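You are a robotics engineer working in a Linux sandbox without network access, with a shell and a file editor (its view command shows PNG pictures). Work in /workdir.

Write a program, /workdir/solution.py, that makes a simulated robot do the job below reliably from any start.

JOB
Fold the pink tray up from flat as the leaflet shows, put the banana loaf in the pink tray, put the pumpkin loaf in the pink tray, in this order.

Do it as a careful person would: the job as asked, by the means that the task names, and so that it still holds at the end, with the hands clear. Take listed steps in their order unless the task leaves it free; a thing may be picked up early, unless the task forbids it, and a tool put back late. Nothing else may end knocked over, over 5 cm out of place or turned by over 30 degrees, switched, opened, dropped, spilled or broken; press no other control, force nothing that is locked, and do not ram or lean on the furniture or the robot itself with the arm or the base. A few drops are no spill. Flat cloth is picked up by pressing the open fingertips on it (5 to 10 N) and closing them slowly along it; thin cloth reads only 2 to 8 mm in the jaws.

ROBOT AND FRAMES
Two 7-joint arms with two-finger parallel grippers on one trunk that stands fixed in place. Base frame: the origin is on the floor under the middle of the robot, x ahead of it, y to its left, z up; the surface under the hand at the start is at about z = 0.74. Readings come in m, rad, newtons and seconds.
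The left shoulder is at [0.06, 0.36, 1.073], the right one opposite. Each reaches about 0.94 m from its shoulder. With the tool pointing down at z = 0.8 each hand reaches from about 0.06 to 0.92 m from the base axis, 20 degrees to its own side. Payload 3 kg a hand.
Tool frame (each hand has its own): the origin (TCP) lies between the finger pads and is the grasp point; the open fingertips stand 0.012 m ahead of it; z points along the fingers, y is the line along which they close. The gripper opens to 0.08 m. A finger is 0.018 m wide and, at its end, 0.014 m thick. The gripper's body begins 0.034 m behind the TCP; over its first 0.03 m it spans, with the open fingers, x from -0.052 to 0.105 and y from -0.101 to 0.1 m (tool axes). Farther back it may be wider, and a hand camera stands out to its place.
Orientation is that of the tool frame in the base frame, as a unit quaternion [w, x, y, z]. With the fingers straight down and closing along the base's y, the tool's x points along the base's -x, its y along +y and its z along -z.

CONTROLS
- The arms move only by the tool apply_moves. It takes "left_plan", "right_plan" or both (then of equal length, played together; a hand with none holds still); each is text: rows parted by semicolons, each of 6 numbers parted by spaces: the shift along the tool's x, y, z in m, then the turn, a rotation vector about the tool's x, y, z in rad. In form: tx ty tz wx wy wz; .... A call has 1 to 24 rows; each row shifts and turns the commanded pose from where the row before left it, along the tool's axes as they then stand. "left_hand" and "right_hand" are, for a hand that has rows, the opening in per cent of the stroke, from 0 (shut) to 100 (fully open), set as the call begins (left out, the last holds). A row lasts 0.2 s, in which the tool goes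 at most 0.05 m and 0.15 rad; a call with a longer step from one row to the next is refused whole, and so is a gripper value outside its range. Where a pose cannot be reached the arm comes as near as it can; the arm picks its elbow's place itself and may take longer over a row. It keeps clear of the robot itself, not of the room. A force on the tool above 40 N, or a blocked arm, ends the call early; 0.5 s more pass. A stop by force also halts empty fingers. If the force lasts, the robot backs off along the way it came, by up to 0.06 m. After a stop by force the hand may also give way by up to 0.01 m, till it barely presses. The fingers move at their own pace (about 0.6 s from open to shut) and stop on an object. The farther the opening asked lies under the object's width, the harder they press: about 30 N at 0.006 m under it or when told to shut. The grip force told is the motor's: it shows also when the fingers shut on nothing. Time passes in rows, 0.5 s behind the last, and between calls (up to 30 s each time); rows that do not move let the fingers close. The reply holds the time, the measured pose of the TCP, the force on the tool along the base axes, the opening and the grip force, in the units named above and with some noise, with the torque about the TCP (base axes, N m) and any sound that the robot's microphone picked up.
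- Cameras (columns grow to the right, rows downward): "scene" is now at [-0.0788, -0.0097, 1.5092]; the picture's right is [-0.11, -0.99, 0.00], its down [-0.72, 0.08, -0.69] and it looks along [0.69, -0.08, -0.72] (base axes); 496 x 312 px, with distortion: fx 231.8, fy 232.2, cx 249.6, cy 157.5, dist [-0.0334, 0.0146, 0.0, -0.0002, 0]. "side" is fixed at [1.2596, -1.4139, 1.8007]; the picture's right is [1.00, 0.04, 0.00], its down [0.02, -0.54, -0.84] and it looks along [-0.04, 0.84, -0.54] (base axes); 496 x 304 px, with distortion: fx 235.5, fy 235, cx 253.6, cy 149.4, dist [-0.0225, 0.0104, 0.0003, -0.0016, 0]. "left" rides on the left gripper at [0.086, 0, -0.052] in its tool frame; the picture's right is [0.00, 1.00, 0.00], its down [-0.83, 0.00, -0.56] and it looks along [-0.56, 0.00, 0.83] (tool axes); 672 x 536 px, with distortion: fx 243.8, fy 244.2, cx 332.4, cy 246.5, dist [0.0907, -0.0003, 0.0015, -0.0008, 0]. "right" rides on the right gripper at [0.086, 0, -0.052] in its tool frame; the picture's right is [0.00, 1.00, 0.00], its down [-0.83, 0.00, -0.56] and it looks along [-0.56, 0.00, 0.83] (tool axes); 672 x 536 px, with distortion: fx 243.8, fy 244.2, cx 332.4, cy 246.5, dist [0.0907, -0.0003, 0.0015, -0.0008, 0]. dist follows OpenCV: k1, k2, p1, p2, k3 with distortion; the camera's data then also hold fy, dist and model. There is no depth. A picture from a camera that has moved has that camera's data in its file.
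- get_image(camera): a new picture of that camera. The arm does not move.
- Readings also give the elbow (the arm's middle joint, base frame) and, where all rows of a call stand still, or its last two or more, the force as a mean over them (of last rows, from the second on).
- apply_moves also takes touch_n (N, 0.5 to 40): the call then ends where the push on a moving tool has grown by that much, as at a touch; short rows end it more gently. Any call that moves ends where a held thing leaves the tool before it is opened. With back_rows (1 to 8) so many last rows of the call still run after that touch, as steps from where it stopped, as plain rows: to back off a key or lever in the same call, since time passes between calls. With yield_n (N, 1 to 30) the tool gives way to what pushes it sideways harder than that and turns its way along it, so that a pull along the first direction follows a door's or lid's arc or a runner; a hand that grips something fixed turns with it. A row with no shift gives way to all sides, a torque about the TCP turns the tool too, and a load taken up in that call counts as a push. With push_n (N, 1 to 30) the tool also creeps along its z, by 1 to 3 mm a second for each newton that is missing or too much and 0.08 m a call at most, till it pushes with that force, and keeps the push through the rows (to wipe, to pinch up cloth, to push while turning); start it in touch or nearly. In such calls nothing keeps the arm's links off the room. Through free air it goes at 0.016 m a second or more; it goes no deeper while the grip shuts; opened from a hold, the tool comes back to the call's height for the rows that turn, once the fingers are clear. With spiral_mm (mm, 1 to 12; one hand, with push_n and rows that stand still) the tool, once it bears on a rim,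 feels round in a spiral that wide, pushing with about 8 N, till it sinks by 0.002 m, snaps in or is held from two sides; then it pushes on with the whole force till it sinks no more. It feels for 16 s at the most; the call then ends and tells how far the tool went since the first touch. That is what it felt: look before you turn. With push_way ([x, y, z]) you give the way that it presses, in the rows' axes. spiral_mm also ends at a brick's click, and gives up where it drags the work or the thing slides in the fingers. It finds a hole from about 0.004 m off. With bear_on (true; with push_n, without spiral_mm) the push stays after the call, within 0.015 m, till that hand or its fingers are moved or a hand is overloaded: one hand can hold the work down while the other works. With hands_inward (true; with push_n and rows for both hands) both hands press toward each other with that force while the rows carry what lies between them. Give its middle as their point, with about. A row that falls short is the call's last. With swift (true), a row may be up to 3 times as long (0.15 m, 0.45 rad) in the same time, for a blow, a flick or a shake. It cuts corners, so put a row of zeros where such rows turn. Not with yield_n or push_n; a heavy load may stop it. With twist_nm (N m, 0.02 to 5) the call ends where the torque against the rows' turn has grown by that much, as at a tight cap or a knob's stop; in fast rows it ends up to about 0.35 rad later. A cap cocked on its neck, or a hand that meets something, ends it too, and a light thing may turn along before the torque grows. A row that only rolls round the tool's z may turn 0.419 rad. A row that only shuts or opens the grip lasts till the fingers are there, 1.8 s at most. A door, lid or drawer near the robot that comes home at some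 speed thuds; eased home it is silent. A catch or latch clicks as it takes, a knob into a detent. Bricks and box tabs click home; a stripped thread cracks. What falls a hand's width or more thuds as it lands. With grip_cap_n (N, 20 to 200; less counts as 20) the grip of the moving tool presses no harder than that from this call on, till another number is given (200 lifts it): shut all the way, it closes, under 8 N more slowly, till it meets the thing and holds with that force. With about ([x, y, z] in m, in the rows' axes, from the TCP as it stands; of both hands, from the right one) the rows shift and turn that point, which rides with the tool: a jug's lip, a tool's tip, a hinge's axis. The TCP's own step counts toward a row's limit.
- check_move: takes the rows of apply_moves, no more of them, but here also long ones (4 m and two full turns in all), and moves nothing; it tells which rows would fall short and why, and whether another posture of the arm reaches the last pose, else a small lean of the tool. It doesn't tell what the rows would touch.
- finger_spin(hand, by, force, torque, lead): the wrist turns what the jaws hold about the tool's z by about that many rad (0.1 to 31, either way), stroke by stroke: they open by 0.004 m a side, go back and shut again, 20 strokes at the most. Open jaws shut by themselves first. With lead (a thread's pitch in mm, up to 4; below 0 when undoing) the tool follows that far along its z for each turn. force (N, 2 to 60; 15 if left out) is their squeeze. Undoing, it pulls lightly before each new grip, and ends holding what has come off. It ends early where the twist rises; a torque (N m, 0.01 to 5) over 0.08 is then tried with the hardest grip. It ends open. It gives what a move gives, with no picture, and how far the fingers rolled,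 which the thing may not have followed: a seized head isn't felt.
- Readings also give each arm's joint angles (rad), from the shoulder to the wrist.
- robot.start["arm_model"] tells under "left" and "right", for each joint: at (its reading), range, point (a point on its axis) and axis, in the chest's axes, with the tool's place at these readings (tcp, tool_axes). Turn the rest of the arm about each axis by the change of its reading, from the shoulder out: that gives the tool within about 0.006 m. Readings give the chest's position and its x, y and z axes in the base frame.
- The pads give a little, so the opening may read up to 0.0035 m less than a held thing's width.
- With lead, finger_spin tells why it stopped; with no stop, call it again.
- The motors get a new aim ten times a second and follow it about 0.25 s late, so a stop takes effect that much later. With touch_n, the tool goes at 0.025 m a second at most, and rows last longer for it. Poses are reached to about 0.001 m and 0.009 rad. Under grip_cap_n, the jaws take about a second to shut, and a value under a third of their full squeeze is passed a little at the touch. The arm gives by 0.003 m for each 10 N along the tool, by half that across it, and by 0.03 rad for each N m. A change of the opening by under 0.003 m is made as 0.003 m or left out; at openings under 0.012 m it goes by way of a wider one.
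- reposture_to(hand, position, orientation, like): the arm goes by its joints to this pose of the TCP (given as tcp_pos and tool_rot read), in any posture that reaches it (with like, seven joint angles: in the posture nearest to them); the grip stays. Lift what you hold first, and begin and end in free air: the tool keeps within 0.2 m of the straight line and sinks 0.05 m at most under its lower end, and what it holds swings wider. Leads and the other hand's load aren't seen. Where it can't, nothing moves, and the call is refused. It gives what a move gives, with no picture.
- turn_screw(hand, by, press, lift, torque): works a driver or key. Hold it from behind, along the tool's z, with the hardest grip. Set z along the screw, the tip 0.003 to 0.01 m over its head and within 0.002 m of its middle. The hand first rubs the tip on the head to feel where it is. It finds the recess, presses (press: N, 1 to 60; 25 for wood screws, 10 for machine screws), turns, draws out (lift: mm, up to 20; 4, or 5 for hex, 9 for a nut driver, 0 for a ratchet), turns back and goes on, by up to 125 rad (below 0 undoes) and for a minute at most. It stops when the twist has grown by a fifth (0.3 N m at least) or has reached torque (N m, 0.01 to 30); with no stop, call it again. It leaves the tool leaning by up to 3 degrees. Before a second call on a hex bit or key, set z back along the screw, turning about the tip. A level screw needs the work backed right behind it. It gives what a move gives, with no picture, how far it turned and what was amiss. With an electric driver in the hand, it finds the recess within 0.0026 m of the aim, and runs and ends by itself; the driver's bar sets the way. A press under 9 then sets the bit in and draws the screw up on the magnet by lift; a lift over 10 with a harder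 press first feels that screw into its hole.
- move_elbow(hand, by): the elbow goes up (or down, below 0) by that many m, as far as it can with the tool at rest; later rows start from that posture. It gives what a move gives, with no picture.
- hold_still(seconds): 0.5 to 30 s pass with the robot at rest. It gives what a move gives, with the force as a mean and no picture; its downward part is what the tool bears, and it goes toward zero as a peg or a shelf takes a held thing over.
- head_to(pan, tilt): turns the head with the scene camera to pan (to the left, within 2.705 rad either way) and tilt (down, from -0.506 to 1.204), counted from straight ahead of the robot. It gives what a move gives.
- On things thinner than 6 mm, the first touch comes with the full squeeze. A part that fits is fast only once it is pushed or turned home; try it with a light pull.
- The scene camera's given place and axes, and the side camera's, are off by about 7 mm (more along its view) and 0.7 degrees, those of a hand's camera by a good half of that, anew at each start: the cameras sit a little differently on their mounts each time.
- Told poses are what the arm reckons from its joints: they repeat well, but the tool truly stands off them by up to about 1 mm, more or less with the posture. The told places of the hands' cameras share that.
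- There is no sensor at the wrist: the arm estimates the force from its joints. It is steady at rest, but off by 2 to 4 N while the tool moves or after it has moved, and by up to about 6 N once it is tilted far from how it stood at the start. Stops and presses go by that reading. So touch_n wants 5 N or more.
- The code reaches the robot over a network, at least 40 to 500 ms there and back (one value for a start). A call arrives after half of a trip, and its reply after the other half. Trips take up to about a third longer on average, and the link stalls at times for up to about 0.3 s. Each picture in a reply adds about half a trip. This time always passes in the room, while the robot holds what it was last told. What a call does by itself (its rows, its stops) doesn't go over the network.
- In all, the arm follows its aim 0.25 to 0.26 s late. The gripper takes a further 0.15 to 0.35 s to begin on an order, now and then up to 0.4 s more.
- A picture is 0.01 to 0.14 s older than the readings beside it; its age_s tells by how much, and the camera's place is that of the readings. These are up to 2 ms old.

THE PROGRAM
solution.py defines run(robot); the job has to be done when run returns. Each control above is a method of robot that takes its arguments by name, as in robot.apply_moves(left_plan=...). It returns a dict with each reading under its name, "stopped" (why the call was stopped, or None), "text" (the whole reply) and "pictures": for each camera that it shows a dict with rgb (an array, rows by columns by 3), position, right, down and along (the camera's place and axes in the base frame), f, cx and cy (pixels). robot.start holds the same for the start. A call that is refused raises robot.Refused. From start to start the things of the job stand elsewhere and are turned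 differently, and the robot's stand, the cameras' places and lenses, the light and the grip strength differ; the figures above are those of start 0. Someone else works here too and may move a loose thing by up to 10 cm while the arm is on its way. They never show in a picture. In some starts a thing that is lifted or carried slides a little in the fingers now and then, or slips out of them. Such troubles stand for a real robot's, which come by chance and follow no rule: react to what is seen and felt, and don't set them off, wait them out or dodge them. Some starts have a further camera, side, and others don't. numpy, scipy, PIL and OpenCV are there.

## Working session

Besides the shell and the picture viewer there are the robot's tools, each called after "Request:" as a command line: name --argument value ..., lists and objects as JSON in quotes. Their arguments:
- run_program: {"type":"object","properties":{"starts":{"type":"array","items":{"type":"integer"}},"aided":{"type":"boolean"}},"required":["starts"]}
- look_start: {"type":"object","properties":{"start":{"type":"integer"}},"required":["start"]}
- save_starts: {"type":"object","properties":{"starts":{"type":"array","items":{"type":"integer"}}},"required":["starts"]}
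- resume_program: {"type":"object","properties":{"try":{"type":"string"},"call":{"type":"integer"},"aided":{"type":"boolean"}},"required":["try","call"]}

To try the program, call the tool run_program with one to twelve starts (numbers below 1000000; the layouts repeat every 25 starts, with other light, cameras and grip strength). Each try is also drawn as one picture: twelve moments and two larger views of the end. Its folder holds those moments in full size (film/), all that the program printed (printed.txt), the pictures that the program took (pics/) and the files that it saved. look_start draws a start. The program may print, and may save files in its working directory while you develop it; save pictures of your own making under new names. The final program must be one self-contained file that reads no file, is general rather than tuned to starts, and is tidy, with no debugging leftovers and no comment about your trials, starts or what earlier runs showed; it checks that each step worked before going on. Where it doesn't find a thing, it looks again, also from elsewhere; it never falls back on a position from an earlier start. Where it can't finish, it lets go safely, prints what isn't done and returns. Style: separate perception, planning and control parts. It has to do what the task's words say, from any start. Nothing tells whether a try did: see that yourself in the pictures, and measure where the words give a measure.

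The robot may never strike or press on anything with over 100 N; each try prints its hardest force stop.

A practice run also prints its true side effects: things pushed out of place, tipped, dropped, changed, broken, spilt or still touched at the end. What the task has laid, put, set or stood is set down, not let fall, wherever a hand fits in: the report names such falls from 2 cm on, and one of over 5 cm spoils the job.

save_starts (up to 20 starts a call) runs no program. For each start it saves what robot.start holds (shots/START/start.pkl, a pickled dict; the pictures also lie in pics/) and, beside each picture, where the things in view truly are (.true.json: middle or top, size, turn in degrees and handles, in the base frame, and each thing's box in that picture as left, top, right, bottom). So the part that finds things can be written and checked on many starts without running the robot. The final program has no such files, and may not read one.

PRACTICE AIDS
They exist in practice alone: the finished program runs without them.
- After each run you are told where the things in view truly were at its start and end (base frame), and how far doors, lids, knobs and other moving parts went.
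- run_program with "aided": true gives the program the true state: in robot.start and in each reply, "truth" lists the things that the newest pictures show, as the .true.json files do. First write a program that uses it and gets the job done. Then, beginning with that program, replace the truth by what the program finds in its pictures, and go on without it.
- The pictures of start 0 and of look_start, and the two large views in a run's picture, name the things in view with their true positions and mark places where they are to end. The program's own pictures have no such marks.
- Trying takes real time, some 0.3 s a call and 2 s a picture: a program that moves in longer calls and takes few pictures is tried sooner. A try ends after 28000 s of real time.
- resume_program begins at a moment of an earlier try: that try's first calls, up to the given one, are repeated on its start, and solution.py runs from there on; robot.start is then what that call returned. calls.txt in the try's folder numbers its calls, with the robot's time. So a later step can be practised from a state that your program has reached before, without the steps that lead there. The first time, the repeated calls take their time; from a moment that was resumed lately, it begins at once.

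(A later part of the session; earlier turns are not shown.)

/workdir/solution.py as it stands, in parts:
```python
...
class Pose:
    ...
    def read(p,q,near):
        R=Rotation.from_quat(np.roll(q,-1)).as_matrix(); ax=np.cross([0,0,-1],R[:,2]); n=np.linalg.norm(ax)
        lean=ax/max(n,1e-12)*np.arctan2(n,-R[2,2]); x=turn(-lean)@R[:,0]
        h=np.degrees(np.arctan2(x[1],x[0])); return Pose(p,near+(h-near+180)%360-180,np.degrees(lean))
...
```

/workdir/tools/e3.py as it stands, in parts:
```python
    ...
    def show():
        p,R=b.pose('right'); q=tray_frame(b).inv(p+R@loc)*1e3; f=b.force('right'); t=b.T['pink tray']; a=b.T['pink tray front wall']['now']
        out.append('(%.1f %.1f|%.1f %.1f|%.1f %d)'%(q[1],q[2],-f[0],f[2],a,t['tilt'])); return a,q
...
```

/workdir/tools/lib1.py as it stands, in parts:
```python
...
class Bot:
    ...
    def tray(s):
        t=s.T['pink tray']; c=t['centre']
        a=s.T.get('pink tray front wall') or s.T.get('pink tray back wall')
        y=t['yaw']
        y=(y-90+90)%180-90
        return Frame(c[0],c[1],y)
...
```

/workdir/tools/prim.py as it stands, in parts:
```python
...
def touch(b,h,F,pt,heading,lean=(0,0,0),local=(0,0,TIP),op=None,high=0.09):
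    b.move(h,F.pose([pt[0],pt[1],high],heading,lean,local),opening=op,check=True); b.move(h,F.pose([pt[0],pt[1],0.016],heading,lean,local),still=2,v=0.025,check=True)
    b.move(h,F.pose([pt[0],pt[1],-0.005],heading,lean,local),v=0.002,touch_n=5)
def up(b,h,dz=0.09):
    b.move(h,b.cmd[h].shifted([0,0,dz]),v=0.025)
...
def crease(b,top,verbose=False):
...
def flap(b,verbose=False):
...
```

View /workdir/tmp/m.png

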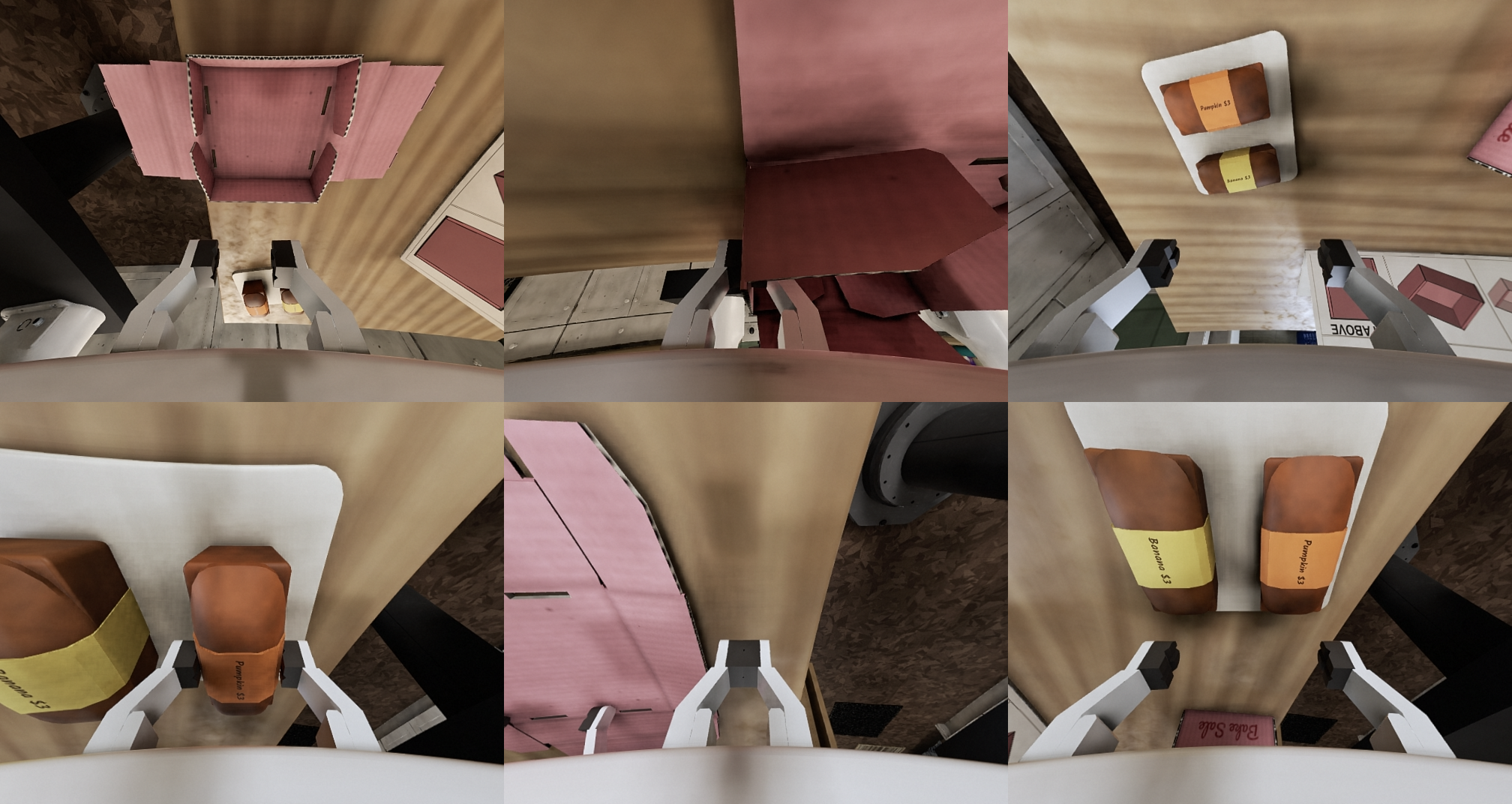

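```bash
mkdir -p /workdir/src && cd /workdir && cat > src/a_geometry.py <<'E'
"""Folds the pink tray up from its flat blank and puts the banana and the pumpkin loaf in it.

The blank is brought to the table's front edge, where a finger gets under each panel in turn:
end walls up, corner ears in, side flaps rolled over and latched. Before every step the hand
cameras measure the tray's place and folds, and the next step follows from what they show.

Lengths are in metres and angles in degrees. Heights in a Frame count from the table top.
"""
from collections import Counter, namedtuple

import cv2
import numpy as np
from scipy.spatial.transform import Rotation

# ======================================================================================
# Dimensions and geometry
# ======================================================================================

TABLE_Z = 0.74
SHOULDERS = {"left": np.array([0.06, 0.36]), "right": np.array([0.06, -0.36])}
TIP = 0.012                 # fingertips ahead of the TCP
FINGER_THICKNESS = 0.014
FINGER_WIDTH = 0.018

CARD = 0.003                # thickness of the blank
WALL_HINGE = 0.079          # from the tray's middle to an end wall's crease
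FLAP_HINGE = 0.083          # from the tray's middle to a side flap's crease
TRAY_HEIGHT = 0.057
END_SIDES, FLAP_SIDES = (0, 2), (1, 3)

LOAF_LENGTH, LOAF_WIDTH, LOAF_HEIGHT = 0.112, 0.054, 0.046
BOARD_HEIGHT = 0.008
LOAVES = ("banana", "pumpkin")

UP = np.array([0.0, 0.0, 1.0])


class Setback(Exception):
    """A step did not go as planned; the hands withdraw and the scene is looked at again."""


def wrap(angle, period=360.0):
    return (angle + period / 2) % period - period / 2


def cos_sin(angle):
    return np.cos(np.radians(angle)), np.sin(np.radians(angle))


def rotation(vector):
    """Matrix of a rotation vector."""
    return cv2.Rodrigues(np.radians(np.asarray(vector, float)))[0]


def rotation_vector(matrix):
    return np.degrees(Rotation.from_matrix(matrix).as_rotvec())


class Pose:
    """A tool pose: the TCP, the heading of the camera's side and a lean from straight down.

    Headings are not wrapped, so that they also tell how far the wrist is wound.
    """

    def __init__(self, position, heading, lean=(0, 0, 0)):
        self.position = np.array(position, float)
        self.heading = float(heading)
        self.lean = np.array(lean, float)
        self.axes = rotation(self.lean) @ rotation(UP * heading) @ np.diag([1.0, -1.0, -1.0])

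    @classmethod
    def from_reading(cls, position, quaternion, near_heading):
        axes = Rotation.from_quat(np.roll(quaternion, -1)).as_matrix()
        pivot = np.cross(-UP, axes[:, 2])
        sine = np.linalg.norm(pivot)
        lean = pivot / max(sine, 1e-12) * np.degrees(np.arctan2(sine, -axes[2, 2]))
        side = rotation(-lean) @ axes[:, 0]
        heading = np.degrees(np.arctan2(side[1], side[0]))
        return cls(position, near_heading + wrap(heading - near_heading), lean)

    @property
    def tip_height(self):
        return self.point([0, 0, TIP])[2] - TABLE_Z

    def point(self, in_tool):
        return self.position + self.axes @ np.asarray(in_tool, float)

    def shifted(self, offset):
        return Pose(self.position + offset, self.heading, self.lean)

    def toward(self, other, share):
        return Pose(self.position + share * (other.position - self.position),
                    self.heading + share * (other.heading - self.heading),
                    self.lean + share * (other.lean - self.lean))


class Frame:
    """A place and a direction on the table top."""

    def __init__(self, x, y, yaw):
        self.xy = np.array([x, y], float)
        self.yaw = float(yaw)
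        self.origin = np.array([x, y, TABLE_Z])
        self.axes = rotation(UP * yaw)

    def to_base(self, points):
        return self.origin + np.asarray(points, float) @ self.axes.T

    def from_base(self, points):
        return (np.asarray(points, float) - self.origin) @ self.axes

    def moved(self, x=0.0, y=0.0, yaw=0.0):
        """The frame shifted along its own axes and turned."""
        return Frame(*self.to_base([x, y, 0])[:2], self.yaw + yaw)

    def toward(self, other, share):
        return Frame(*(self.xy + share * (other.xy - self.xy)),
                     self.yaw + share * (other.yaw - self.yaw))

    def distance(self, other):
        return np.linalg.norm(self.xy - other.xy)

    def pose(self, point, heading, lean=(0, 0, 0), contact=(0, 0, TIP)):
        """The pose that puts the tool's contact point on a point of this frame."""
        pose = Pose([0, 0, 0], heading + self.yaw, self.axes @ np.asarray(lean, float))
        return pose.shifted(self.to_base(point) - pose.point(contact))


class Tray:
    """The tray's frame and its twelve folds, 0 when flat and 90 when finished.

    Side k lies in the direction 90 k of the frame. A row of folds is (wall, clockwise ear,
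    anticlockwise ear) for an end side and (outer wall, top, inner wall) for a flap side.
    """

    def __init__(self, frame, folds=None):
        self.frame = frame
        self.folds = np.zeros((4, 3)) if folds is None else np.array(folds, float)

    def facing(self, side):
        """The tray's frame turned so that the side lies toward -x."""
        return Frame(*self.frame.xy, wrap(self.frame.yaw + 90 * side + 180))


Loaf = namedtuple("Loaf", "frame base")     # x along its length; height of its underside
E
cat > src/c_planning.py <<'E'


# ======================================================================================
# Planning
# ======================================================================================

WALL_LIFTED = 30            # a finger gets behind a wall that stands this steep
WALL_UPRIGHT = 76
EAR_TUCKED = 72
WORK_INSET = 0.095          # the tray's middle behind the table's edge, so that a side overhangs
SWEEP_RADIUS = 0.218        # of the flat flaps when the tray turns
HOVER = 0.09                # fingertip height that clears the tray and the loaves
LEFT_HEADINGS = (-45, 275)

Step = namedtuple("Step", "kind side fold")


def next_step(tray, latched):
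    """The next fold in the leaflet's order, on the side nearest the robot; None when done."""
    def nearest_first(sides):
        return sorted(sides, key=lambda side: abs(tray.facing(side).yaw))

    ends, flaps, folds = nearest_first(END_SIDES), nearest_first(FLAP_SIDES), tray.folds
    flaps_begun = bool(latched) or any(folds[side, 0] > 25 for side in flaps)
    ears_begun = flaps_begun or any(folds[side, 1:].max() > 40 for side in ends)
    if not ears_begun:
        for side in ends:
            if folds[side, 0] < WALL_UPRIGHT:
                return Step("lift wall" if folds[side, 0] < WALL_LIFTED else "crease wall", side, 0)
    if not flaps_begun:
        for side in ends:
            for fold in (1, 2):
                if folds[side, fold] < EAR_TUCKED:
                    return Step("tuck ear", side, fold)
    for side in flaps:
        if side not in latched:
            return Step("latch flap" if is_rolled(tray, side) else "roll flap", side, 0)
    return None


def is_rolled(tray, side):
    outer, top, inner = tray.folds[side]
    return outer > 75 and outer + top + inner > 240


def room_around(point, loaves):
    """Distance from a point to the nearest loaf, with the board that lies under it."""
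    room = np.inf
    for loaf in loaves:
        offset = np.abs(loaf.frame.from_base([*point, TABLE_Z])[:2])
        room = min(room, np.linalg.norm(np.maximum(offset - [0.085, 0.049], 0)))
    return room


def place_along_edge(edge, inset, least_y, room, loaves):
    """The first place from least_y leftward, inset behind the edge, with that much room."""
    for y in np.arange(least_y, least_y + 0.3, 0.005):
        place = edge.moved(inset, y)
        if room_around(place.xy, loaves) >= room:
            return place
    raise Setback("there is no room for the tray")


def work_place(edge, loaves):
    return place_along_edge(edge, WORK_INSET, 0.19, SWEEP_RADIUS, loaves)


def loading_place(edge, loaves):
    """Well on the table and as near the loaves as leaves room for the hand."""
    for inset in (0.15, 0.13, 0.11):
        place = place_along_edge(edge, inset, 0.0, 0.115, loaves)
        if np.linalg.norm(place.xy - SHOULDERS["right"]) < 0.74:
            break
    return place


def is_placed(frame, place, slack):
    offset = place.from_base(frame.origin)
    return (abs(offset[0]) < 0.007 * slack and abs(offset[1]) < 0.012 * slack
            and abs(wrap(frame.yaw - place.yaw)) < 4 * slack)


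def rest_pose(hand):
    return Pose([0.46, 0.54 if hand == "left" else -0.2, 0.98], 180)


def view_pose(hand, target, heading, height=0.23):
    """A pose from which the hand's camera looks over a point of the table."""
    reach = np.asarray(target) - [0.04, 0] - SHOULDERS[hand]
    reach *= min(1, 0.72 / np.linalg.norm(reach))
    return Pose([*(SHOULDERS[hand] + reach), TABLE_Z + height], heading)


def wall_grip(frame, outward, heading, angle, along=0.0, tilt=0.0, radius=0.038):
    """The pose that pinches the end wall lying in the direction outward and standing at angle.

    along shifts the grip and tilt leans the fingers, both to the left of that direction.
    """
    normal = np.array([*cos_sin(outward), 0])
    tangent = np.cross(UP, normal)
    lean = rotation_vector(rotation((90 - angle) * tangent) @ rotation(-tilt * normal))
    cos, sin = cos_sin(angle)
    point = normal * (WALL_HINGE + radius * cos) + along * tangent + UP * (radius * sin + CARD / 2)
    return frame.pose(point, heading, lean, contact=(0, 0, 0))


def carry_path(tray, side, place):
    """Poses of the left hand that turn the side to the robot and bring the tray to the place.

    Of the standing walls and the ways round, it takes those that wind the wrist least.
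    """
    start = tray.facing(side)
    shortest = wrap(place.yaw - start.yaw)
    options = []
    for wall in END_SIDES:
        if tray.folds[wall, 0] < 60:
            continue
        outward = 180 + 90 * (wall - side)
        for turn in (shortest, shortest - 360 * np.sign(shortest)):
            for heading in range(outward - 630, outward + 631, 180):
                ends = np.array([0, turn]) + heading + start.yaw
                if LEFT_HEADINGS[0] <= ends.min() and ends.max() <= LEFT_HEADINGS[1]:
                    far = start.to_base([*(WALL_HINGE * np.array(cos_sin(outward))), 0])[:2]
                    cost = (np.abs(ends - 130).max() + abs(turn)
                            + 1000 * np.linalg.norm(far - SHOULDERS["left"]))
                    options.append((cost, wall, outward, heading, turn))
    if not options:
        raise Setback("no wall can be gripped to turn the tray")
    _, wall, outward, heading, turn = min(options)
    goal = Frame(*place.xy, start.yaw + turn)
    return [wall_grip(start.toward(goal, share), outward, heading, tray.folds[wall, 0])
            for share in np.linspace(0, 1, int(abs(turn) / 10) + 2)]


def swivel_paths(frame, place):
    """Poses of two fingertips that stand on the flaps and take the flat blank to the place."""
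    goal = Frame(*place.xy, frame.yaw + wrap(place.yaw - frame.yaw))
    paths = {}
    for hand, sign in (("left", 1), ("right", -1)):
        spot = rotation(UP * (goal.yaw - frame.yaw) / 2) @ [0, sign * 0.12, CARD]
        paths[hand] = []
        for share in np.linspace(0, 1, 7):
            now = frame.toward(goal, share)
            under = Frame(*now.to_base(spot)[:2], place.yaw)
            paths[hand].append(under.pose([0, 0, CARD], 180 - sign * 90, (-10 * sign, -8, 0)))
    return paths


def round_hinge(hinge, radius, angle):
    """(x, z) of a point on the front panel when that stands at the angle."""
    cos, sin = cos_sin(angle)
    return -hinge - radius * cos, CARD / 2 + radius * sin


SCOOP_OPENING = 0.05


def scoop_paths(frame):
    """The right hand's way under the overhanging end wall, up with it and out again."""
    def at(x, z):
        return frame.pose([x, -0.062, z], 270, (0, -28, 0), (0, SCOOP_OPENING / 2, TIP))

    def arc(*angles):
        return [at(*round_hinge(WALL_HINGE, 0.04, angle)) for angle in angles]

    return ([at(-0.16, 0.08), at(-0.16, -0.018), at(-0.12, -0.022)],
            arc(0, 20, 40, 60, 80, 95),
            arc(70, 45) + [at(-0.15, 0.03)])


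def crease_paths(frame, top):
    """The left hand's way behind the lifted end wall, over to the angle top and back."""
    def at(x, z, lean=0.0):
        return frame.pose([x, 0.05, z], 180, (0, -lean, 0), (-FINGER_WIDTH / 2, 0, TIP))

    def arc(*angles):
        poses = []
        for angle in angles:
            x, z = round_hinge(WALL_HINGE, 0.04, angle)
            cos, sin = cos_sin(angle)
            poses.append(at(x - sin * CARD / 2, z - cos * CARD / 2, np.interp(angle, [35, 75], [12, 0])))
        return poses

    return ([at(-0.145, HOVER, 12), at(-0.145, 0.02, 12)],
            arc(30, 55, 75, 95, 115, 135, top),
            arc(135, 115, 95, 70))


def ear_paths(frame, sign, wall_angle, top):
    """A closed hand's way behind the front ear (sign 1: left), round to the angle top and back."""
    hinge = np.array([-WALL_HINGE - 0.035 / np.tan(np.radians(wall_angle)), sign * WALL_HINGE])

    def at(angle, z=0.028):
        cos, sin = cos_sin(angle)
        along, behind = np.array([sin, sign * cos]), np.array([-cos, sign * sin])
        stand_off = 0.016 * abs(cos) + FINGER_WIDTH / 2 * abs(sin) + CARD / 2
        point = hinge + 0.048 * along + stand_off * behind
        return frame.pose([*point, z], 180 - 90 * sign, (-20 * sign, 0, 0))

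    return ([at(-40, 0.085), at(-40)],
            [at(angle) for angle in np.linspace(-20, top, 9)],
            [at(angle) for angle in (140, 115, 90, 65)] + [at(65, 0.085)])


FLAP_OPENING = 0.04
FLAP_GRIP_Y = -0.045


def flap_pose(frame, x, z, lean, trailing=False, side_lean=10):
    """The right hand with its leading or trailing finger at (x, z) from the front flap's crease."""
    across = FLAP_OPENING / 2 if trailing else -FLAP_OPENING / 2 - FINGER_THICKNESS
    return frame.pose([x - FLAP_HINGE, FLAP_GRIP_Y, z], 270, (side_lean, -lean, 0), (0, across, TIP))


def flap_lift_paths(frame):
    """The right hand's way under the overhanging flap, up with it and out again."""
    def at(x, z, lean):
        return flap_pose(frame, x, z, lean, trailing=True)

    def arc(*stations):
        return [at(*round_hinge(0, 0.1, angle), lean) for angle, lean in stations]

    return ([at(-0.128, 0.1, 28), at(-0.128, 0.01, 28), at(-0.118, -0.006, 28), at(-0.104, -0.014, 28)],
            arc((0, 28), (20, 28), (40, 28), (60, 25), (80, 20), (90, 20)),
            arc((65, 20), (40, 20)) + [at(-0.105, 0.065, 20), at(-0.105, 0.115, 20)])


def flap_roll_paths(frame):
    """The right hand's way behind the lifted flap, and on to curl it over the ears."""
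    rise = [(*round_hinge(0, 0.097, angle), 20) for angle in (35, 50, 65, 80, 100)]
    curl = [(0.033, 0.083, 17), (0.043, 0.068, 15), (0.046, 0.055, 15), (0.048, 0.042, 15), (0.048, 0.03, 12)]
    return ([flap_pose(frame, -0.1, 0.125, 20), flap_pose(frame, -0.1, 0.055, 20)],
            [flap_pose(frame, *station) for station in rise + curl])


def latch_pose(frame):
    """The open right hand astride the rolled front flap."""
    return flap_pose(frame, 0.044, 0.016, 0, side_lean=0)


LOAF_GRIP_HEIGHT = 0.024    # fingertips over the loaf's underside
LOAF_PLACES = {"banana": 0.016, "pumpkin": -0.024}      # across the tray, where each is set down


def loaf_grip(loaf, rise=0.0):
    """The right hand's pose across the middle of a loaf."""
    heading = 215 + wrap(loaf.frame.yaw - 215, 180)
    return Frame(*loaf.frame.xy, 0).pose([0, 0, loaf.base + LOAF_GRIP_HEIGHT + rise], heading)


def loading_frame(tray):
    """The finished tray's frame with a double wall toward the robot."""
    return min((tray.facing(side) for side in FLAP_SIDES), key=lambda frame: abs(frame.yaw))


def lies_in_tray(loaf, tray):
    corners = [[x * LOAF_LENGTH / 2, y * LOAF_WIDTH / 2, 0] for x in (-1, 1) for y in (-1, 1)]
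    return np.abs(tray.frame.from_base(loaf.frame.to_base(corners))[:, :2]).max() < FLAP_HINGE + 0.003
E
cat > src/d_control.py <<'E'


# ======================================================================================
# Control
# ======================================================================================

class Arms:
    """Turns poses into rows for the two arms, checks them and watches the replies."""

    def __init__(self, robot):
        self.robot = robot
        self.reading = robot.start
        self.aim = {hand: self.measured(hand, 180) for hand in SHOULDERS}
        self.way_out = {}       # per hand, a shift that frees it before it may rise
        self.clicks = 0

    def measured(self, hand, near_heading=None):
        near = self.aim[hand].heading if near_heading is None else near_heading
        return Pose.from_reading(self.reading[hand + "_tcp_pos"], self.reading[hand + "_tool_rot"], near)

    def opening(self, hand):
        return self.reading[hand + "_opening"]

    def move(self, paths, step=0.04, turn=7.5, still=0, openings=None, **options):
        """Plays a list of poses for each hand in paths, by at most step and turn a row.

        Returns whether a touch that the options ask for ended it; any other stop is a Setback.
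        """
        rows = self._interpolate(paths, step, turn, still)
        for hand, opening in (openings or {}).items():
            options[hand + "_hand"] = opening / 0.08 * 100
        for first in range(0, len(rows), 24):
            batch = rows[first:first + 24]
            plans = {hand + "_plan": self._plan(hand, batch) for hand in paths}
            if "would fall short" in self.robot.check_move(**plans)["text"]:
                raise Setback("a pose is out of reach")
            reply = self._take(self.robot.apply_moves(**plans, **options))
            self.aim.update(batch[-1])
            if reply["stopped"] or "out of reach" in reply["text"]:
                self.aim = {hand: self.measured(hand) for hand in self.aim}
                if "as much as was asked" in (reply["stopped"] or ""):
                    return True
                raise Setback(reply["stopped"] or "an arm fell short of its pose")
        return False

    def follow(self, hand, poses, opening=None, **options):
        return self.move({hand: poses}, openings=None if opening is None else {hand: opening}, **options)

    def shift(self, hand, offset, **options):
        return self.follow(hand, [self.aim[hand].shifted(offset)], **options)

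    def feel_along(self, hand, poses, force=10):
        """Follows poses where nothing should be in the way, slowly enough to stop at a touch."""
        if self.follow(hand, poses, step=0.012, touch_n=force):
            raise Setback("something is in the hand's way")

    def travel(self, hand, pose, opening=None, still=0):
        """Goes to a pose in free air, rising first and keeping high until it is over it."""
        now = self.aim[hand]
        height = max(HOVER, pose.tip_height)
        path = [now.shifted(UP * max(0, height - now.tip_height))] if now.tip_height < HOVER - 0.01 else []
        path += [pose.shifted(UP * (height - pose.tip_height)), pose]
        self.follow(hand, path, opening, still=still)

    def set_jaws(self, hand, opening, **options):
        self.follow(hand, [self.aim[hand]], opening, still=3, **options)

    def wait(self, seconds):
        self._take(self.robot.hold_still(seconds=seconds))

    def _take(self, reply):
        self.reading = reply
        self.clicks += str(reply.get("heard", "")).count("click")
        return reply

    def _interpolate(self, paths, step, turn, still):
        rows, last = [], {hand: self.aim[hand] for hand in paths}
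        for poses in zip(*paths.values()):
            goal = dict(zip(paths, poses))
            count = max(max(np.linalg.norm(goal[hand].position - last[hand].position) / step,
                            np.hypot(goal[hand].heading - last[hand].heading,
                                     np.linalg.norm(goal[hand].lean - last[hand].lean)) / turn)
                        for hand in paths)
            count = int(np.ceil(count - 1e-6))
            rows += [{hand: last[hand].toward(goal[hand], (index + 1) / count) for hand in paths}
                     for index in range(count)]
            last = goal
        return rows + [last] * still

    def _plan(self, hand, rows):
        texts, last = [], self.aim[hand]
        for pose in (row[hand] for row in rows):
            shift = last.axes.T @ (pose.position - last.position)
            turn = np.radians(rotation_vector(last.axes.T @ pose.axes))
            texts.append(" ".join("%.6f" % value for value in (*shift, *turn)))
            last = pose
        return "; ".join(texts)


def withdraw(arms):
    """Lets go of the card and takes both hands up, from wherever a step has left them."""
    for hand in ("right", "left"):
        if arms.measured(hand).tip_height > HOVER - 0.01:
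            continue
        if 0.001 < arms.opening(hand) < 0.02:
            arms.set_jaws(hand, 0.03, grip_cap_n=200)
        if hand in arms.way_out:
            arms.shift(hand, arms.way_out.pop(hand), step=0.012)
        arms.shift(hand, UP * (0.13 - arms.aim[hand].tip_height), step=0.02)


def touch_down(arms, hand, pose, opening=0.0, force=5):
    """Comes down over a pose on the card until the fingertips feel it."""
    arms.travel(hand, pose.shifted(UP * max(0.02, HOVER - pose.tip_height)), opening)
    arms.feel_along(hand, [pose.shifted(UP * 0.013)])
    arms.follow(hand, [arms.aim[hand]], still=2)
    for _ in range(3):
        if not arms.follow(hand, [pose.shifted(UP * -0.009)], step=0.002, touch_n=force):
            break
        if arms.aim[hand].position[2] < pose.position[2] + 0.007:
            return
    raise Setback("the card was not felt where it was seen")


def hold_down(arms, hand, pose, opening=0.0):
    touch_down(arms, hand, pose, opening)
    arms.shift(hand, UP * -0.011, step=0.003)


def pinch_wall(arms, hand, pose):
    arms.travel(hand, pose.shifted(UP * 0.06), opening=0.035)
    arms.feel_along(hand, [pose])
    arms.set_jaws(hand, 0.0)
    if not 0.001 < arms.opening(hand) < 0.006:
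        raise Setback("the wall is not in the jaws")


def let_go(arms, hand):
    arms.set_jaws(hand, 0.03)
    arms.shift(hand, UP * 0.07, step=0.025)


def drag_blank(arms, frame, place):
    """Slides the blank under one fingertip's corner."""
    touch_down(arms, "left", Frame(*frame.xy, 0).pose([0, 0, CARD], 180, (8, -10, 0)))
    arms.shift("left", UP * -0.003, step=0.002)
    arms.shift("left", place.origin - frame.origin, step=0.006)
    arms.shift("left", UP * HOVER, step=0.025)


def swivel_blank(arms, frame, place):
    """Turns the blank under a fingertip of each hand."""
    paths = swivel_paths(frame, place)
    for hand, path in paths.items():
        touch_down(arms, hand, path[0])
    for hand, path in paths.items():
        depth = arms.aim[hand].position[2] - path[0].position[2] - 0.003
        paths[hand] = [pose.shifted(UP * depth) for pose in path]
    arms.move(paths, step=0.005)
    arms.move({hand: [arms.aim[hand].shifted(UP * HOVER)] for hand in paths}, step=0.025)


def carry_tray(arms, path):
    """Slides and turns the tray by one of its walls."""
    pinch_wall(arms, "left", path[0])
    arms.follow("left", [pose.shifted(UP * 0.001) for pose in path] + path[-1:], step=0.012, turn=6)
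    let_go(arms, "left")


def lift_wall(arms, frame):
    """The left hand holds the floor down while the right one lifts the end wall from below."""
    under, stroke, back = scoop_paths(frame)
    hold_down(arms, "left", frame.pose([0.02, 0.05, CARD], 180, (-20, 6, 0), (0, FINGER_THICKNESS, TIP)))
    arms.travel("right", under[0], SCOOP_OPENING)
    arms.way_out["right"] = frame.axes @ [-0.06, 0, 0]
    arms.feel_along("right", under[1:])
    arms.follow("right", stroke, step=0.008, turn=5)
    arms.follow("right", back, step=0.012)
    del arms.way_out["right"]
    arms.move({"left": [arms.aim["left"].shifted([0, 0.02, 0.1])],
               "right": [frame.pose([-0.1, -0.2, 0.14], 270)]})


def crease_wall(arms, frame, top):
    """The right hand holds a flap down while the left one overbends the wall so that it stays up."""
    behind, stroke, back = crease_paths(frame, top)
    arms.travel("left", behind[0], opening=0.0)
    hold_down(arms, "right", frame.pose([0, -0.165, CARD], 270, (-10, 0, 0)), opening=0.08)
    arms.feel_along("left", behind[1:])
    arms.follow("left", stroke, step=0.007)
    arms.wait(5)
    arms.follow("left", back, step=0.01)
    arms.move({hand: [arms.aim[hand].shifted(UP * rise)] for hand, rise in (("left", 0.06), ("right", 0.1))},
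              step=0.025)


def tuck_ear(arms, frame, sign, wall_angle, top):
    """One hand pinches the front wall while the other overbends its ear (sign 1: left) inward."""
    worker, holder = ("left", "right") if sign > 0 else ("right", "left")
    behind, stroke, back = ear_paths(frame, sign, wall_angle, top)
    arms.travel(worker, frame.pose([-0.1, sign * 0.2, 0.13], 180 - 90 * sign, (-20 * sign, 0, 0)), 0.0)
    pinch_wall(arms, holder, wall_grip(frame, 180, 180 + 90 * sign, wall_angle, sign * 0.05, sign * 20))
    arms.follow(worker, behind[:1])
    arms.feel_along(worker, behind[1:])
    arms.follow(worker, stroke, step=0.011)
    arms.follow(worker, back, step=0.015)
    let_go(arms, holder)


def roll_flap(arms, frame):
    """The left hand pinches an end wall while the right one rolls the front flap over the ears."""
    under, lift, back = flap_lift_paths(frame)
    behind, roll = flap_roll_paths(frame)
    pinch_wall(arms, "left", wall_grip(frame, 90, 0, 87, along=-0.046, tilt=-20, radius=0.039))
    arms.travel("right", under[0], FLAP_OPENING)
    arms.way_out["right"] = frame.axes @ [-0.04, 0, 0]
    arms.feel_along("right", under[1:])
    arms.follow("right", lift, step=0.012)
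    arms.follow("right", back + behind, step=0.025)
    del arms.way_out["right"]
    arms.follow("right", roll, step=0.009, turn=4)
    let_go(arms, "left")
    arms.follow("left", [frame.pose([0.05, 0.25, 0.16], 40)])
    arms.follow("right", [latch_pose(frame)], step=0.005)


def latch_flap(arms, frame):
    """From astride the rolled flap: squeezes it, draws its tabs into the slots and presses it home.

    Returns whether the tabs were heard to click.
    """
    clicks = arms.clicks
    arms.set_jaws("right", 0.0)
    if not 0.005 < arms.opening("right") < 0.016:
        raise Setback("the double wall is not in the jaws")
    squeezed = frame.pose([0.0033 - FLAP_HINGE, FLAP_GRIP_Y, 0.016], 270)
    arms.follow("right", [squeezed], 0.0, step=0.003, still=2, grip_cap_n=20)
    arms.shift("right", UP * -0.012, step=0.001, still=5)
    arms.shift("right", UP * 0.008, step=0.002)
    arms.set_jaws("right", 0.03, grip_cap_n=200)
    arms.shift("right", UP * 0.075, step=0.025)
    touch_down(arms, "right", frame.pose([0.003 - FLAP_HINGE, 0, TRAY_HEIGHT], 270), force=6)
    arms.shift("right", UP * -0.014, step=0.002, still=4)
    arms.shift("right", UP * 0.07, step=0.025)
    return arms.clicks > clicks


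LOAF_OPEN = 0.069
LOAF_HOLD = 0.0485          # a squeeze of a few newtons, which leaves no dent
LOAF_RELEASE = 0.056
LOAF_CARRY = TRAY_HEIGHT + 0.013        # height of a carried loaf's underside


def close_on_loaf(arms, opening):
    """Closes the jaws softly. The robot may take so light a hold for a lost one; the camera decides."""
    try:
        arms.set_jaws("right", opening)
    except Setback as setback:
        if "held thing" not in str(setback):
            raise


def set_down(arms, pose):
    """Lowers the held loaf until the hand is at the pose, opens just enough and rises."""
    arms.feel_along("right", [pose], force=6)
    arms.set_jaws("right", LOAF_RELEASE)
    arms.shift("right", UP * (HOVER - pose.tip_height), step=0.008)


def make_room(arms, frame):
    """Nudges the first loaf aside with the fingers, as far as they need for the second."""
    beside = frame.pose([0, LOAF_PLACES["pumpkin"] - 0.01, CARD + LOAF_GRIP_HEIGHT - 0.004], 180)
    arms.travel("right", beside.shifted(UP * 0.06), opening=0.0, still=2)
    arms.feel_along("right", [beside], force=6)
    arms.follow("right", [beside.shifted(frame.axes @ [0, 0.04, 0])], step=0.003, touch_n=6)
    arms.shift("right", frame.axes @ [0, -0.008, 0], step=0.004)
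    arms.shift("right", UP * 0.07, step=0.015)
E
```

```text
(no output)
```

```bash
cd /workdir && python3 - <<'E'
import re
s=open('src/d_control.py').read()
a=s.index('def make_room')
s=s[:a]+'''def make_room(arms, frame):
    """Nudges the first loaf to the tray's left wall, so that the fingers fit in beside it."""
    def at(y, rise=0.0):
        return frame.pose([0, y, CARD + LOAF_GRIP_HEIGHT - 0.004 + rise], 180)

    arms.travel("right", at(-0.042, 0.06), opening=0.0, still=2)
    arms.feel_along("right", [at(-0.042)], force=6)
    arms.follow("right", [at(0.005)], step=0.003, touch_n=6)
    arms.follow("right", [at(-0.01), at(-0.01, 0.07)], step=0.012)
'''
open('src/d_control.py','w').write(s)
E
cat > src/e_job.py <<'E'


# ======================================================================================
# The job
# ======================================================================================

class GiveUp(Exception):
    """The job cannot be finished."""


class Job:
    """Looks, takes the next step, and looks again."""

    def __init__(self, robot):
        self.arms = Arms(robot)
        self.eyes = Eyes(robot)
        self.tray = None
        self.edge = None
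        self.loaves = {}
        self.latched = set()
        self.folded = False
        self.loaded = []
        self.tries = Counter()

    def attempt(self, name, limit, action, *arguments):
        """Runs one try of a step; after a setback the hands withdraw. Returns whether it ran through."""
        self.tries[name] += 1
        if self.tries[name] > limit:
            raise GiveUp("%s failed %d times" % (name, limit))
        try:
            action(*arguments)
            return True
        except Setback as setback:
            print("%s: %s" % (name, setback))
            withdraw(self.arms)
            return False

    def view(self, hand, target, heading, height=0.23):
        self.arms.travel(hand, view_pose(hand, target, heading, height), still=2)
        return self.eyes.view(hand)

    def rest(self, hand):
        self.arms.travel(hand, rest_pose(hand))

    def survey(self):
        self.arms.move({"left": [Pose([0.6, 0.18, 1.02], 180)], "right": [Pose([0.58, -0.25, 1.02], 180)]}, still=2)
        self.tray = find_blank(self.eyes.view("left"))
        view = self.eyes.view("right")
        self.loaves = {name: find_loaf(view, name) for name in LOAVES}
        middle = self.tray.frame.xy
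        self.rest("right")
        views = [self.view("left", middle, 180), self.view("left", middle - [0.05, 0], 90)]
        self.rest("left")
        views += [self.view("right", middle - [0.04, 0], 270), self.view("right", middle - [0, 0.1], 180)]
        self.edge = find_edge(views[1])

    def look_at_tray(self):
        self.rest("right")
        self.tray = track_tray(self.view("left", self.tray.frame.xy, 180), self.tray)

    def fold_tray(self):
        while True:
            self.look_at_tray()
            step = next_step(self.tray, self.latched)
            if step is None:
                self.folded = True
                return
            place = work_place(self.edge, self.loaves.values())
            slack = 1 if step.kind in ("lift wall", "roll flap") else 2.5
            if is_placed(self.tray.facing(step.side), place, slack):
                self.attempt("%s %d.%d" % step, 4, self.fold, step)
            else:
                self.attempt("placing for %s %d.%d" % step, 7, self.place_tray, step.side, place)

    def place_tray(self, side, place):
        frame = self.tray.facing(side)
        if self.tray.folds[END_SIDES, 0].max() >= 60:
            carry_tray(self.arms, carry_path(self.tray, side, place))
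        elif abs(frame.yaw - place.yaw) > 3 and frame.distance(place) < 0.05:
            swivel_blank(self.arms, frame, place)
        else:
            drag_blank(self.arms, frame, place)
            place = Frame(*place.xy, frame.yaw)
        self.tray = Tray(Frame(*place.xy, place.yaw - 90 * side - 180), self.tray.folds)

    def fold(self, step):
        frame, folds = self.tray.facing(step.side), self.tray.folds[step.side]
        if step.kind == "lift wall":
            lift_wall(self.arms, frame)
        elif step.kind == "crease wall":
            crease_wall(self.arms, frame, 148)
        elif step.kind == "tuck ear":
            tuck_ear(self.arms, frame, 1 if step.fold == 1 else -1, folds[0], 165)
        else:
            if step.kind == "roll flap":
                roll_flap(self.arms, frame)
            else:
                self.rest("left")
                self.arms.travel("right", latch_pose(frame).shifted(UP * 0.07), FLAP_OPENING)
                self.arms.feel_along("right", [latch_pose(frame)])
            if latch_flap(self.arms, frame):
                self.latched.add(step.side)

    def load_tray(self):
        place = loading_place(self.edge, self.loaves.values())
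        side = min(FLAP_SIDES, key=lambda side: abs(self.tray.facing(side).yaw))
        self.attempt("bringing the tray to the loaves", 3, self.place_tray, side, place)
        self.look_at_tray()
        self.rest("left")
        for name in LOAVES:
            self.attempt("loading the %s loaf" % name, 3, self.load, name)
            self.view("right", self.tray.frame.xy, 180, 0.17)
            if name == LOAVES[0]:
                make_room(self.arms, loading_frame(self.tray))
                self.view("right", self.tray.frame.xy, 180, 0.17)

    def load(self, name):
        arms = self.arms
        loaf = find_loaf(self.view("right", self.loaves[name].frame.xy, 180, 0.2), name)
        arms.travel("right", loaf_grip(loaf, 0.09), LOAF_OPEN, still=2)
        loaf = find_loaf(self.eyes.view("right"), name)
        arms.follow("right", [loaf_grip(loaf, 0.04)], still=2)
        loaf = find_loaf(self.eyes.view("right"), name)
        arms.follow("right", [loaf_grip(loaf, 0.04)])
        arms.feel_along("right", [loaf_grip(loaf)], force=6)
        self.eyes.view("right")
        close_on_loaf(arms, LOAF_HOLD)
        arms.shift("right", UP * 0.012, step=0.004, still=2)
        self.eyes.view("right")
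        frame = loading_frame(self.tray)
        down = frame.pose([0, LOAF_PLACES[name], CARD + LOAF_GRIP_HEIGHT], 180)
        arms.follow("right", [loaf_grip(loaf, LOAF_CARRY - loaf.base), down.shifted(UP * (LOAF_CARRY - CARD))],
                    step=0.015, turn=5, still=2)
        self.eyes.view("right")
        set_down(arms, down)
        self.loaded.append(name)


def run(robot):
    job = Job(robot)
    try:
        job.survey()
        job.fold_tray()
        job.load_tray()
        job.rest("right")
    except (GiveUp, Setback) as reason:
        print("Not done:", reason)
        withdraw(job.arms)
E
cat > src/z_dev.py <<'E'


# ---------------------------------------------------------------- development only
import pickle, time
np.set_printoptions(precision=4, suppress=True, linewidth=200)
DEV = dict(T={}, n=0, views=[], job=None)

def true_tray(near=None):
    T = DEV['T']
    if 'pink tray' not in T: return None
    t = T['pink tray']; yaw = t['yaw'] - 90
    ref = 0 if near is None else near.frame.yaw
    F = Frame(t['centre'][0], t['centre'][1], ref + wrap(yaw - ref, 180))
    if 'flip' not in DEV: DEV['flip'] = {}
    folds = np.zeros((4, 3))
    for n, x in T.items():
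        if 'pivot' not in x or 'local' not in x: continue
        p = x['local'] * (1 if abs(wrap(F.yaw - yaw)) < 90 else -1)
        if n.endswith('ear'):
            side = 0 if p[0] > 0 else 2
            folds[side, 2 if p[0] * p[1] > 0 else 1] = x['now']
        elif 'outer' in n or 'top' in n or 'inner' in n:
            folds[1 if p[1] > 0 else 3, 0 if 'outer' in n else 1 if 'top' in n else 2] = x['now']
        else: folds[0 if p[0] > 0 else 2, 0] = x['now']
    return Tray(F, folds)

def true_loaf(name):
    t = DEV['T'].get(name + ' loaf')
    return None if t is None else Loaf(Frame(t['centre'][0], t['centre'][1], t['yaw']), t['foot_top_z'][0] - TABLE_Z)

def show(tray):
    if tray is None: return 'None'
    return '(%.4f %.4f %.1f) ' % (*tray.frame.xy, tray.frame.yaw) + '|'.join(' '.join('%.0f' % a for a in r) for r in tray.folds)

class Spy:
    def __init__(s, robot):
        s.r = robot; s.start = robot.start; s.last = robot.start; s.note(robot.start)
    def note(s, rep):
        t = rep.get('truth')
        if t is not None:
            if isinstance(t, dict): t = t.get('things', [])
            for x in t: DEV['T'][x['name']] = x
            tr = DEV['T'].get('pink tray')
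            for x in t:
                if 'pivot' in x and tr is not None: x['local'] = Frame(tr['centre'][0], tr['centre'][1], tr['yaw'] - 90).from_base(x['pivot'])
        if 'time_s' in rep and 'left_tcp_pos' in rep:
            s.last = rep
            for l in rep['text'].split('\n'):
                if not l.startswith(('time_s', 'left_', 'right_', 'chest', 'head pan', 'left joints allow', 'right joints allow', 'stopped in row', 'stops so far')) and 'as much as was asked' not in l:
                    print('   NOTE #%d' % DEV['n'], l[:200])
    def __getattr__(s, name):
        f = getattr(s.r, name)
        def call(**kw):
            rep = f(**kw); DEV['n'] += 1; s.note(rep)
            if name == 'check_move' and 'would fall short' in rep['text']: print('   CHECK #%d' % DEV['n'], rep['text'][:420].replace('\n', ' '))
            if name == 'get_image':
                job = DEV['job']; h = kw['camera']; pack = lambda t: None if t is None else (*t.frame.xy, t.frame.yaw, t.folds.copy())
                DEV['views'].append(dict(n=DEV['n'], hand=h, true=pack(true_tray(job.tray)), expected=pack(job.tray), T=dict(DEV['T']), latched=set(job.latched),
                                         tcp=s.last[h + '_tcp_pos'], rot=s.last[h + '_tool_rot'], opening=s.last[h + '_opening']))
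                pickle.dump(DEV['views'], open('views.pkl', 'wb'))
            return rep
        return call

_init, _attempt, _run = Job.__init__, Job.attempt, run
def init(s, robot): DEV['job'] = s; _init(s, robot)
def loafs(): return ' '.join('%s(%.3f %.3f %.3f y%.0f t%.0f)' % (n[0], *t['centre'], t['yaw'], t['tilt']) for n in LOAVES for t in [DEV['T'].get(n + ' loaf')] if t)
def attempt(s, name, *a):
    n = DEV['n']; r = _attempt(s, name, *a); L = s.arms.reading
    print('#%d-%d t=%.0f %s%s -> %s %s' % (n, DEV['n'], L['time_s'], name, '' if r else ' FAILED', show(true_tray(s.tray)), loafs() if 'loaf' in name else ''))
    if not r: print('    joints', np.round(L['left_joint angles'], 1), np.round(L['right_joint angles'], 1))
    return r
Job.__init__, Job.attempt = init, attempt
def run(robot):
    t = time.time(); _run(Spy(robot)); print('END #%d' % DEV['n'], show(true_tray(DEV['job'].tray)), loafs(), 'real %.0f' % (time.time() - t))
E
cat > src/y_stub.py <<'E'


class Eyes:
    def __init__(s, robot): s.robot = robot
    def view(s, hand): return s.robot.get_image(camera=hand)['pictures'][hand]
def find_blank(view): return true_tray()
def track_tray(view, expected): return true_tray(expected)
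def find_loaf(view, name): return true_loaf(name)
def find_edge(p):
    X, Y = np.meshgrid(np.arange(0.36, 0.62, 0.001), p['position'][1] + np.arange(-0.25, 0.02, 0.005))
    d = np.stack([X, Y, np.full_like(X, TABLE_Z)], -1) - p['position']; z = d @ p['along']; x = d @ p['right'] / z; y = d @ p['down'] / z
    g = 1 + p['dist'][0] * (x * x + y * y)
    I = cv2.remap(p['rgb'], (p['cx'] + p['f'] * x * g).astype('f4'), (p['cy'] + p['fy'] * y * g).astype('f4'), cv2.INTER_LINEAR, borderMode=cv2.BORDER_REPLICATE)[..., 1].astype(float)
    I = cv2.blur(I, (3, 1)); s = np.median(I[:, 6:] - I[:, :-6], 0); e = X[0, 3:-3][np.argmax(cv2.blur(s[None], (5, 1))[0])]
    print('edge %.3f' % e); return Frame(e, 0, 0)
E
cat > tools/build.sh <<'E'
#!/bin/bash
# stub | dev | final
cd /workdir/src
case $1 in
 stub) cat a_geometry.py c_planning.py d_control.py e_job.py y_stub.py z_dev.py $2 > ../solution.py;;
 dev) cat a_geometry.py b_perception.py c_planning.py d_control.py e_job.py z_dev.py $2 > ../solution.py;;
 final) cat a_geometry.py b_perception.py c_planning.py d_control.py e_job.py > ../solution.py;;
esac
python3 -m py_compile ../solution.py && wc -l ../solution.py
E
chmod +x tools/build.sh; tools/build.sh stub
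```

```text
918 ../solution.py
```

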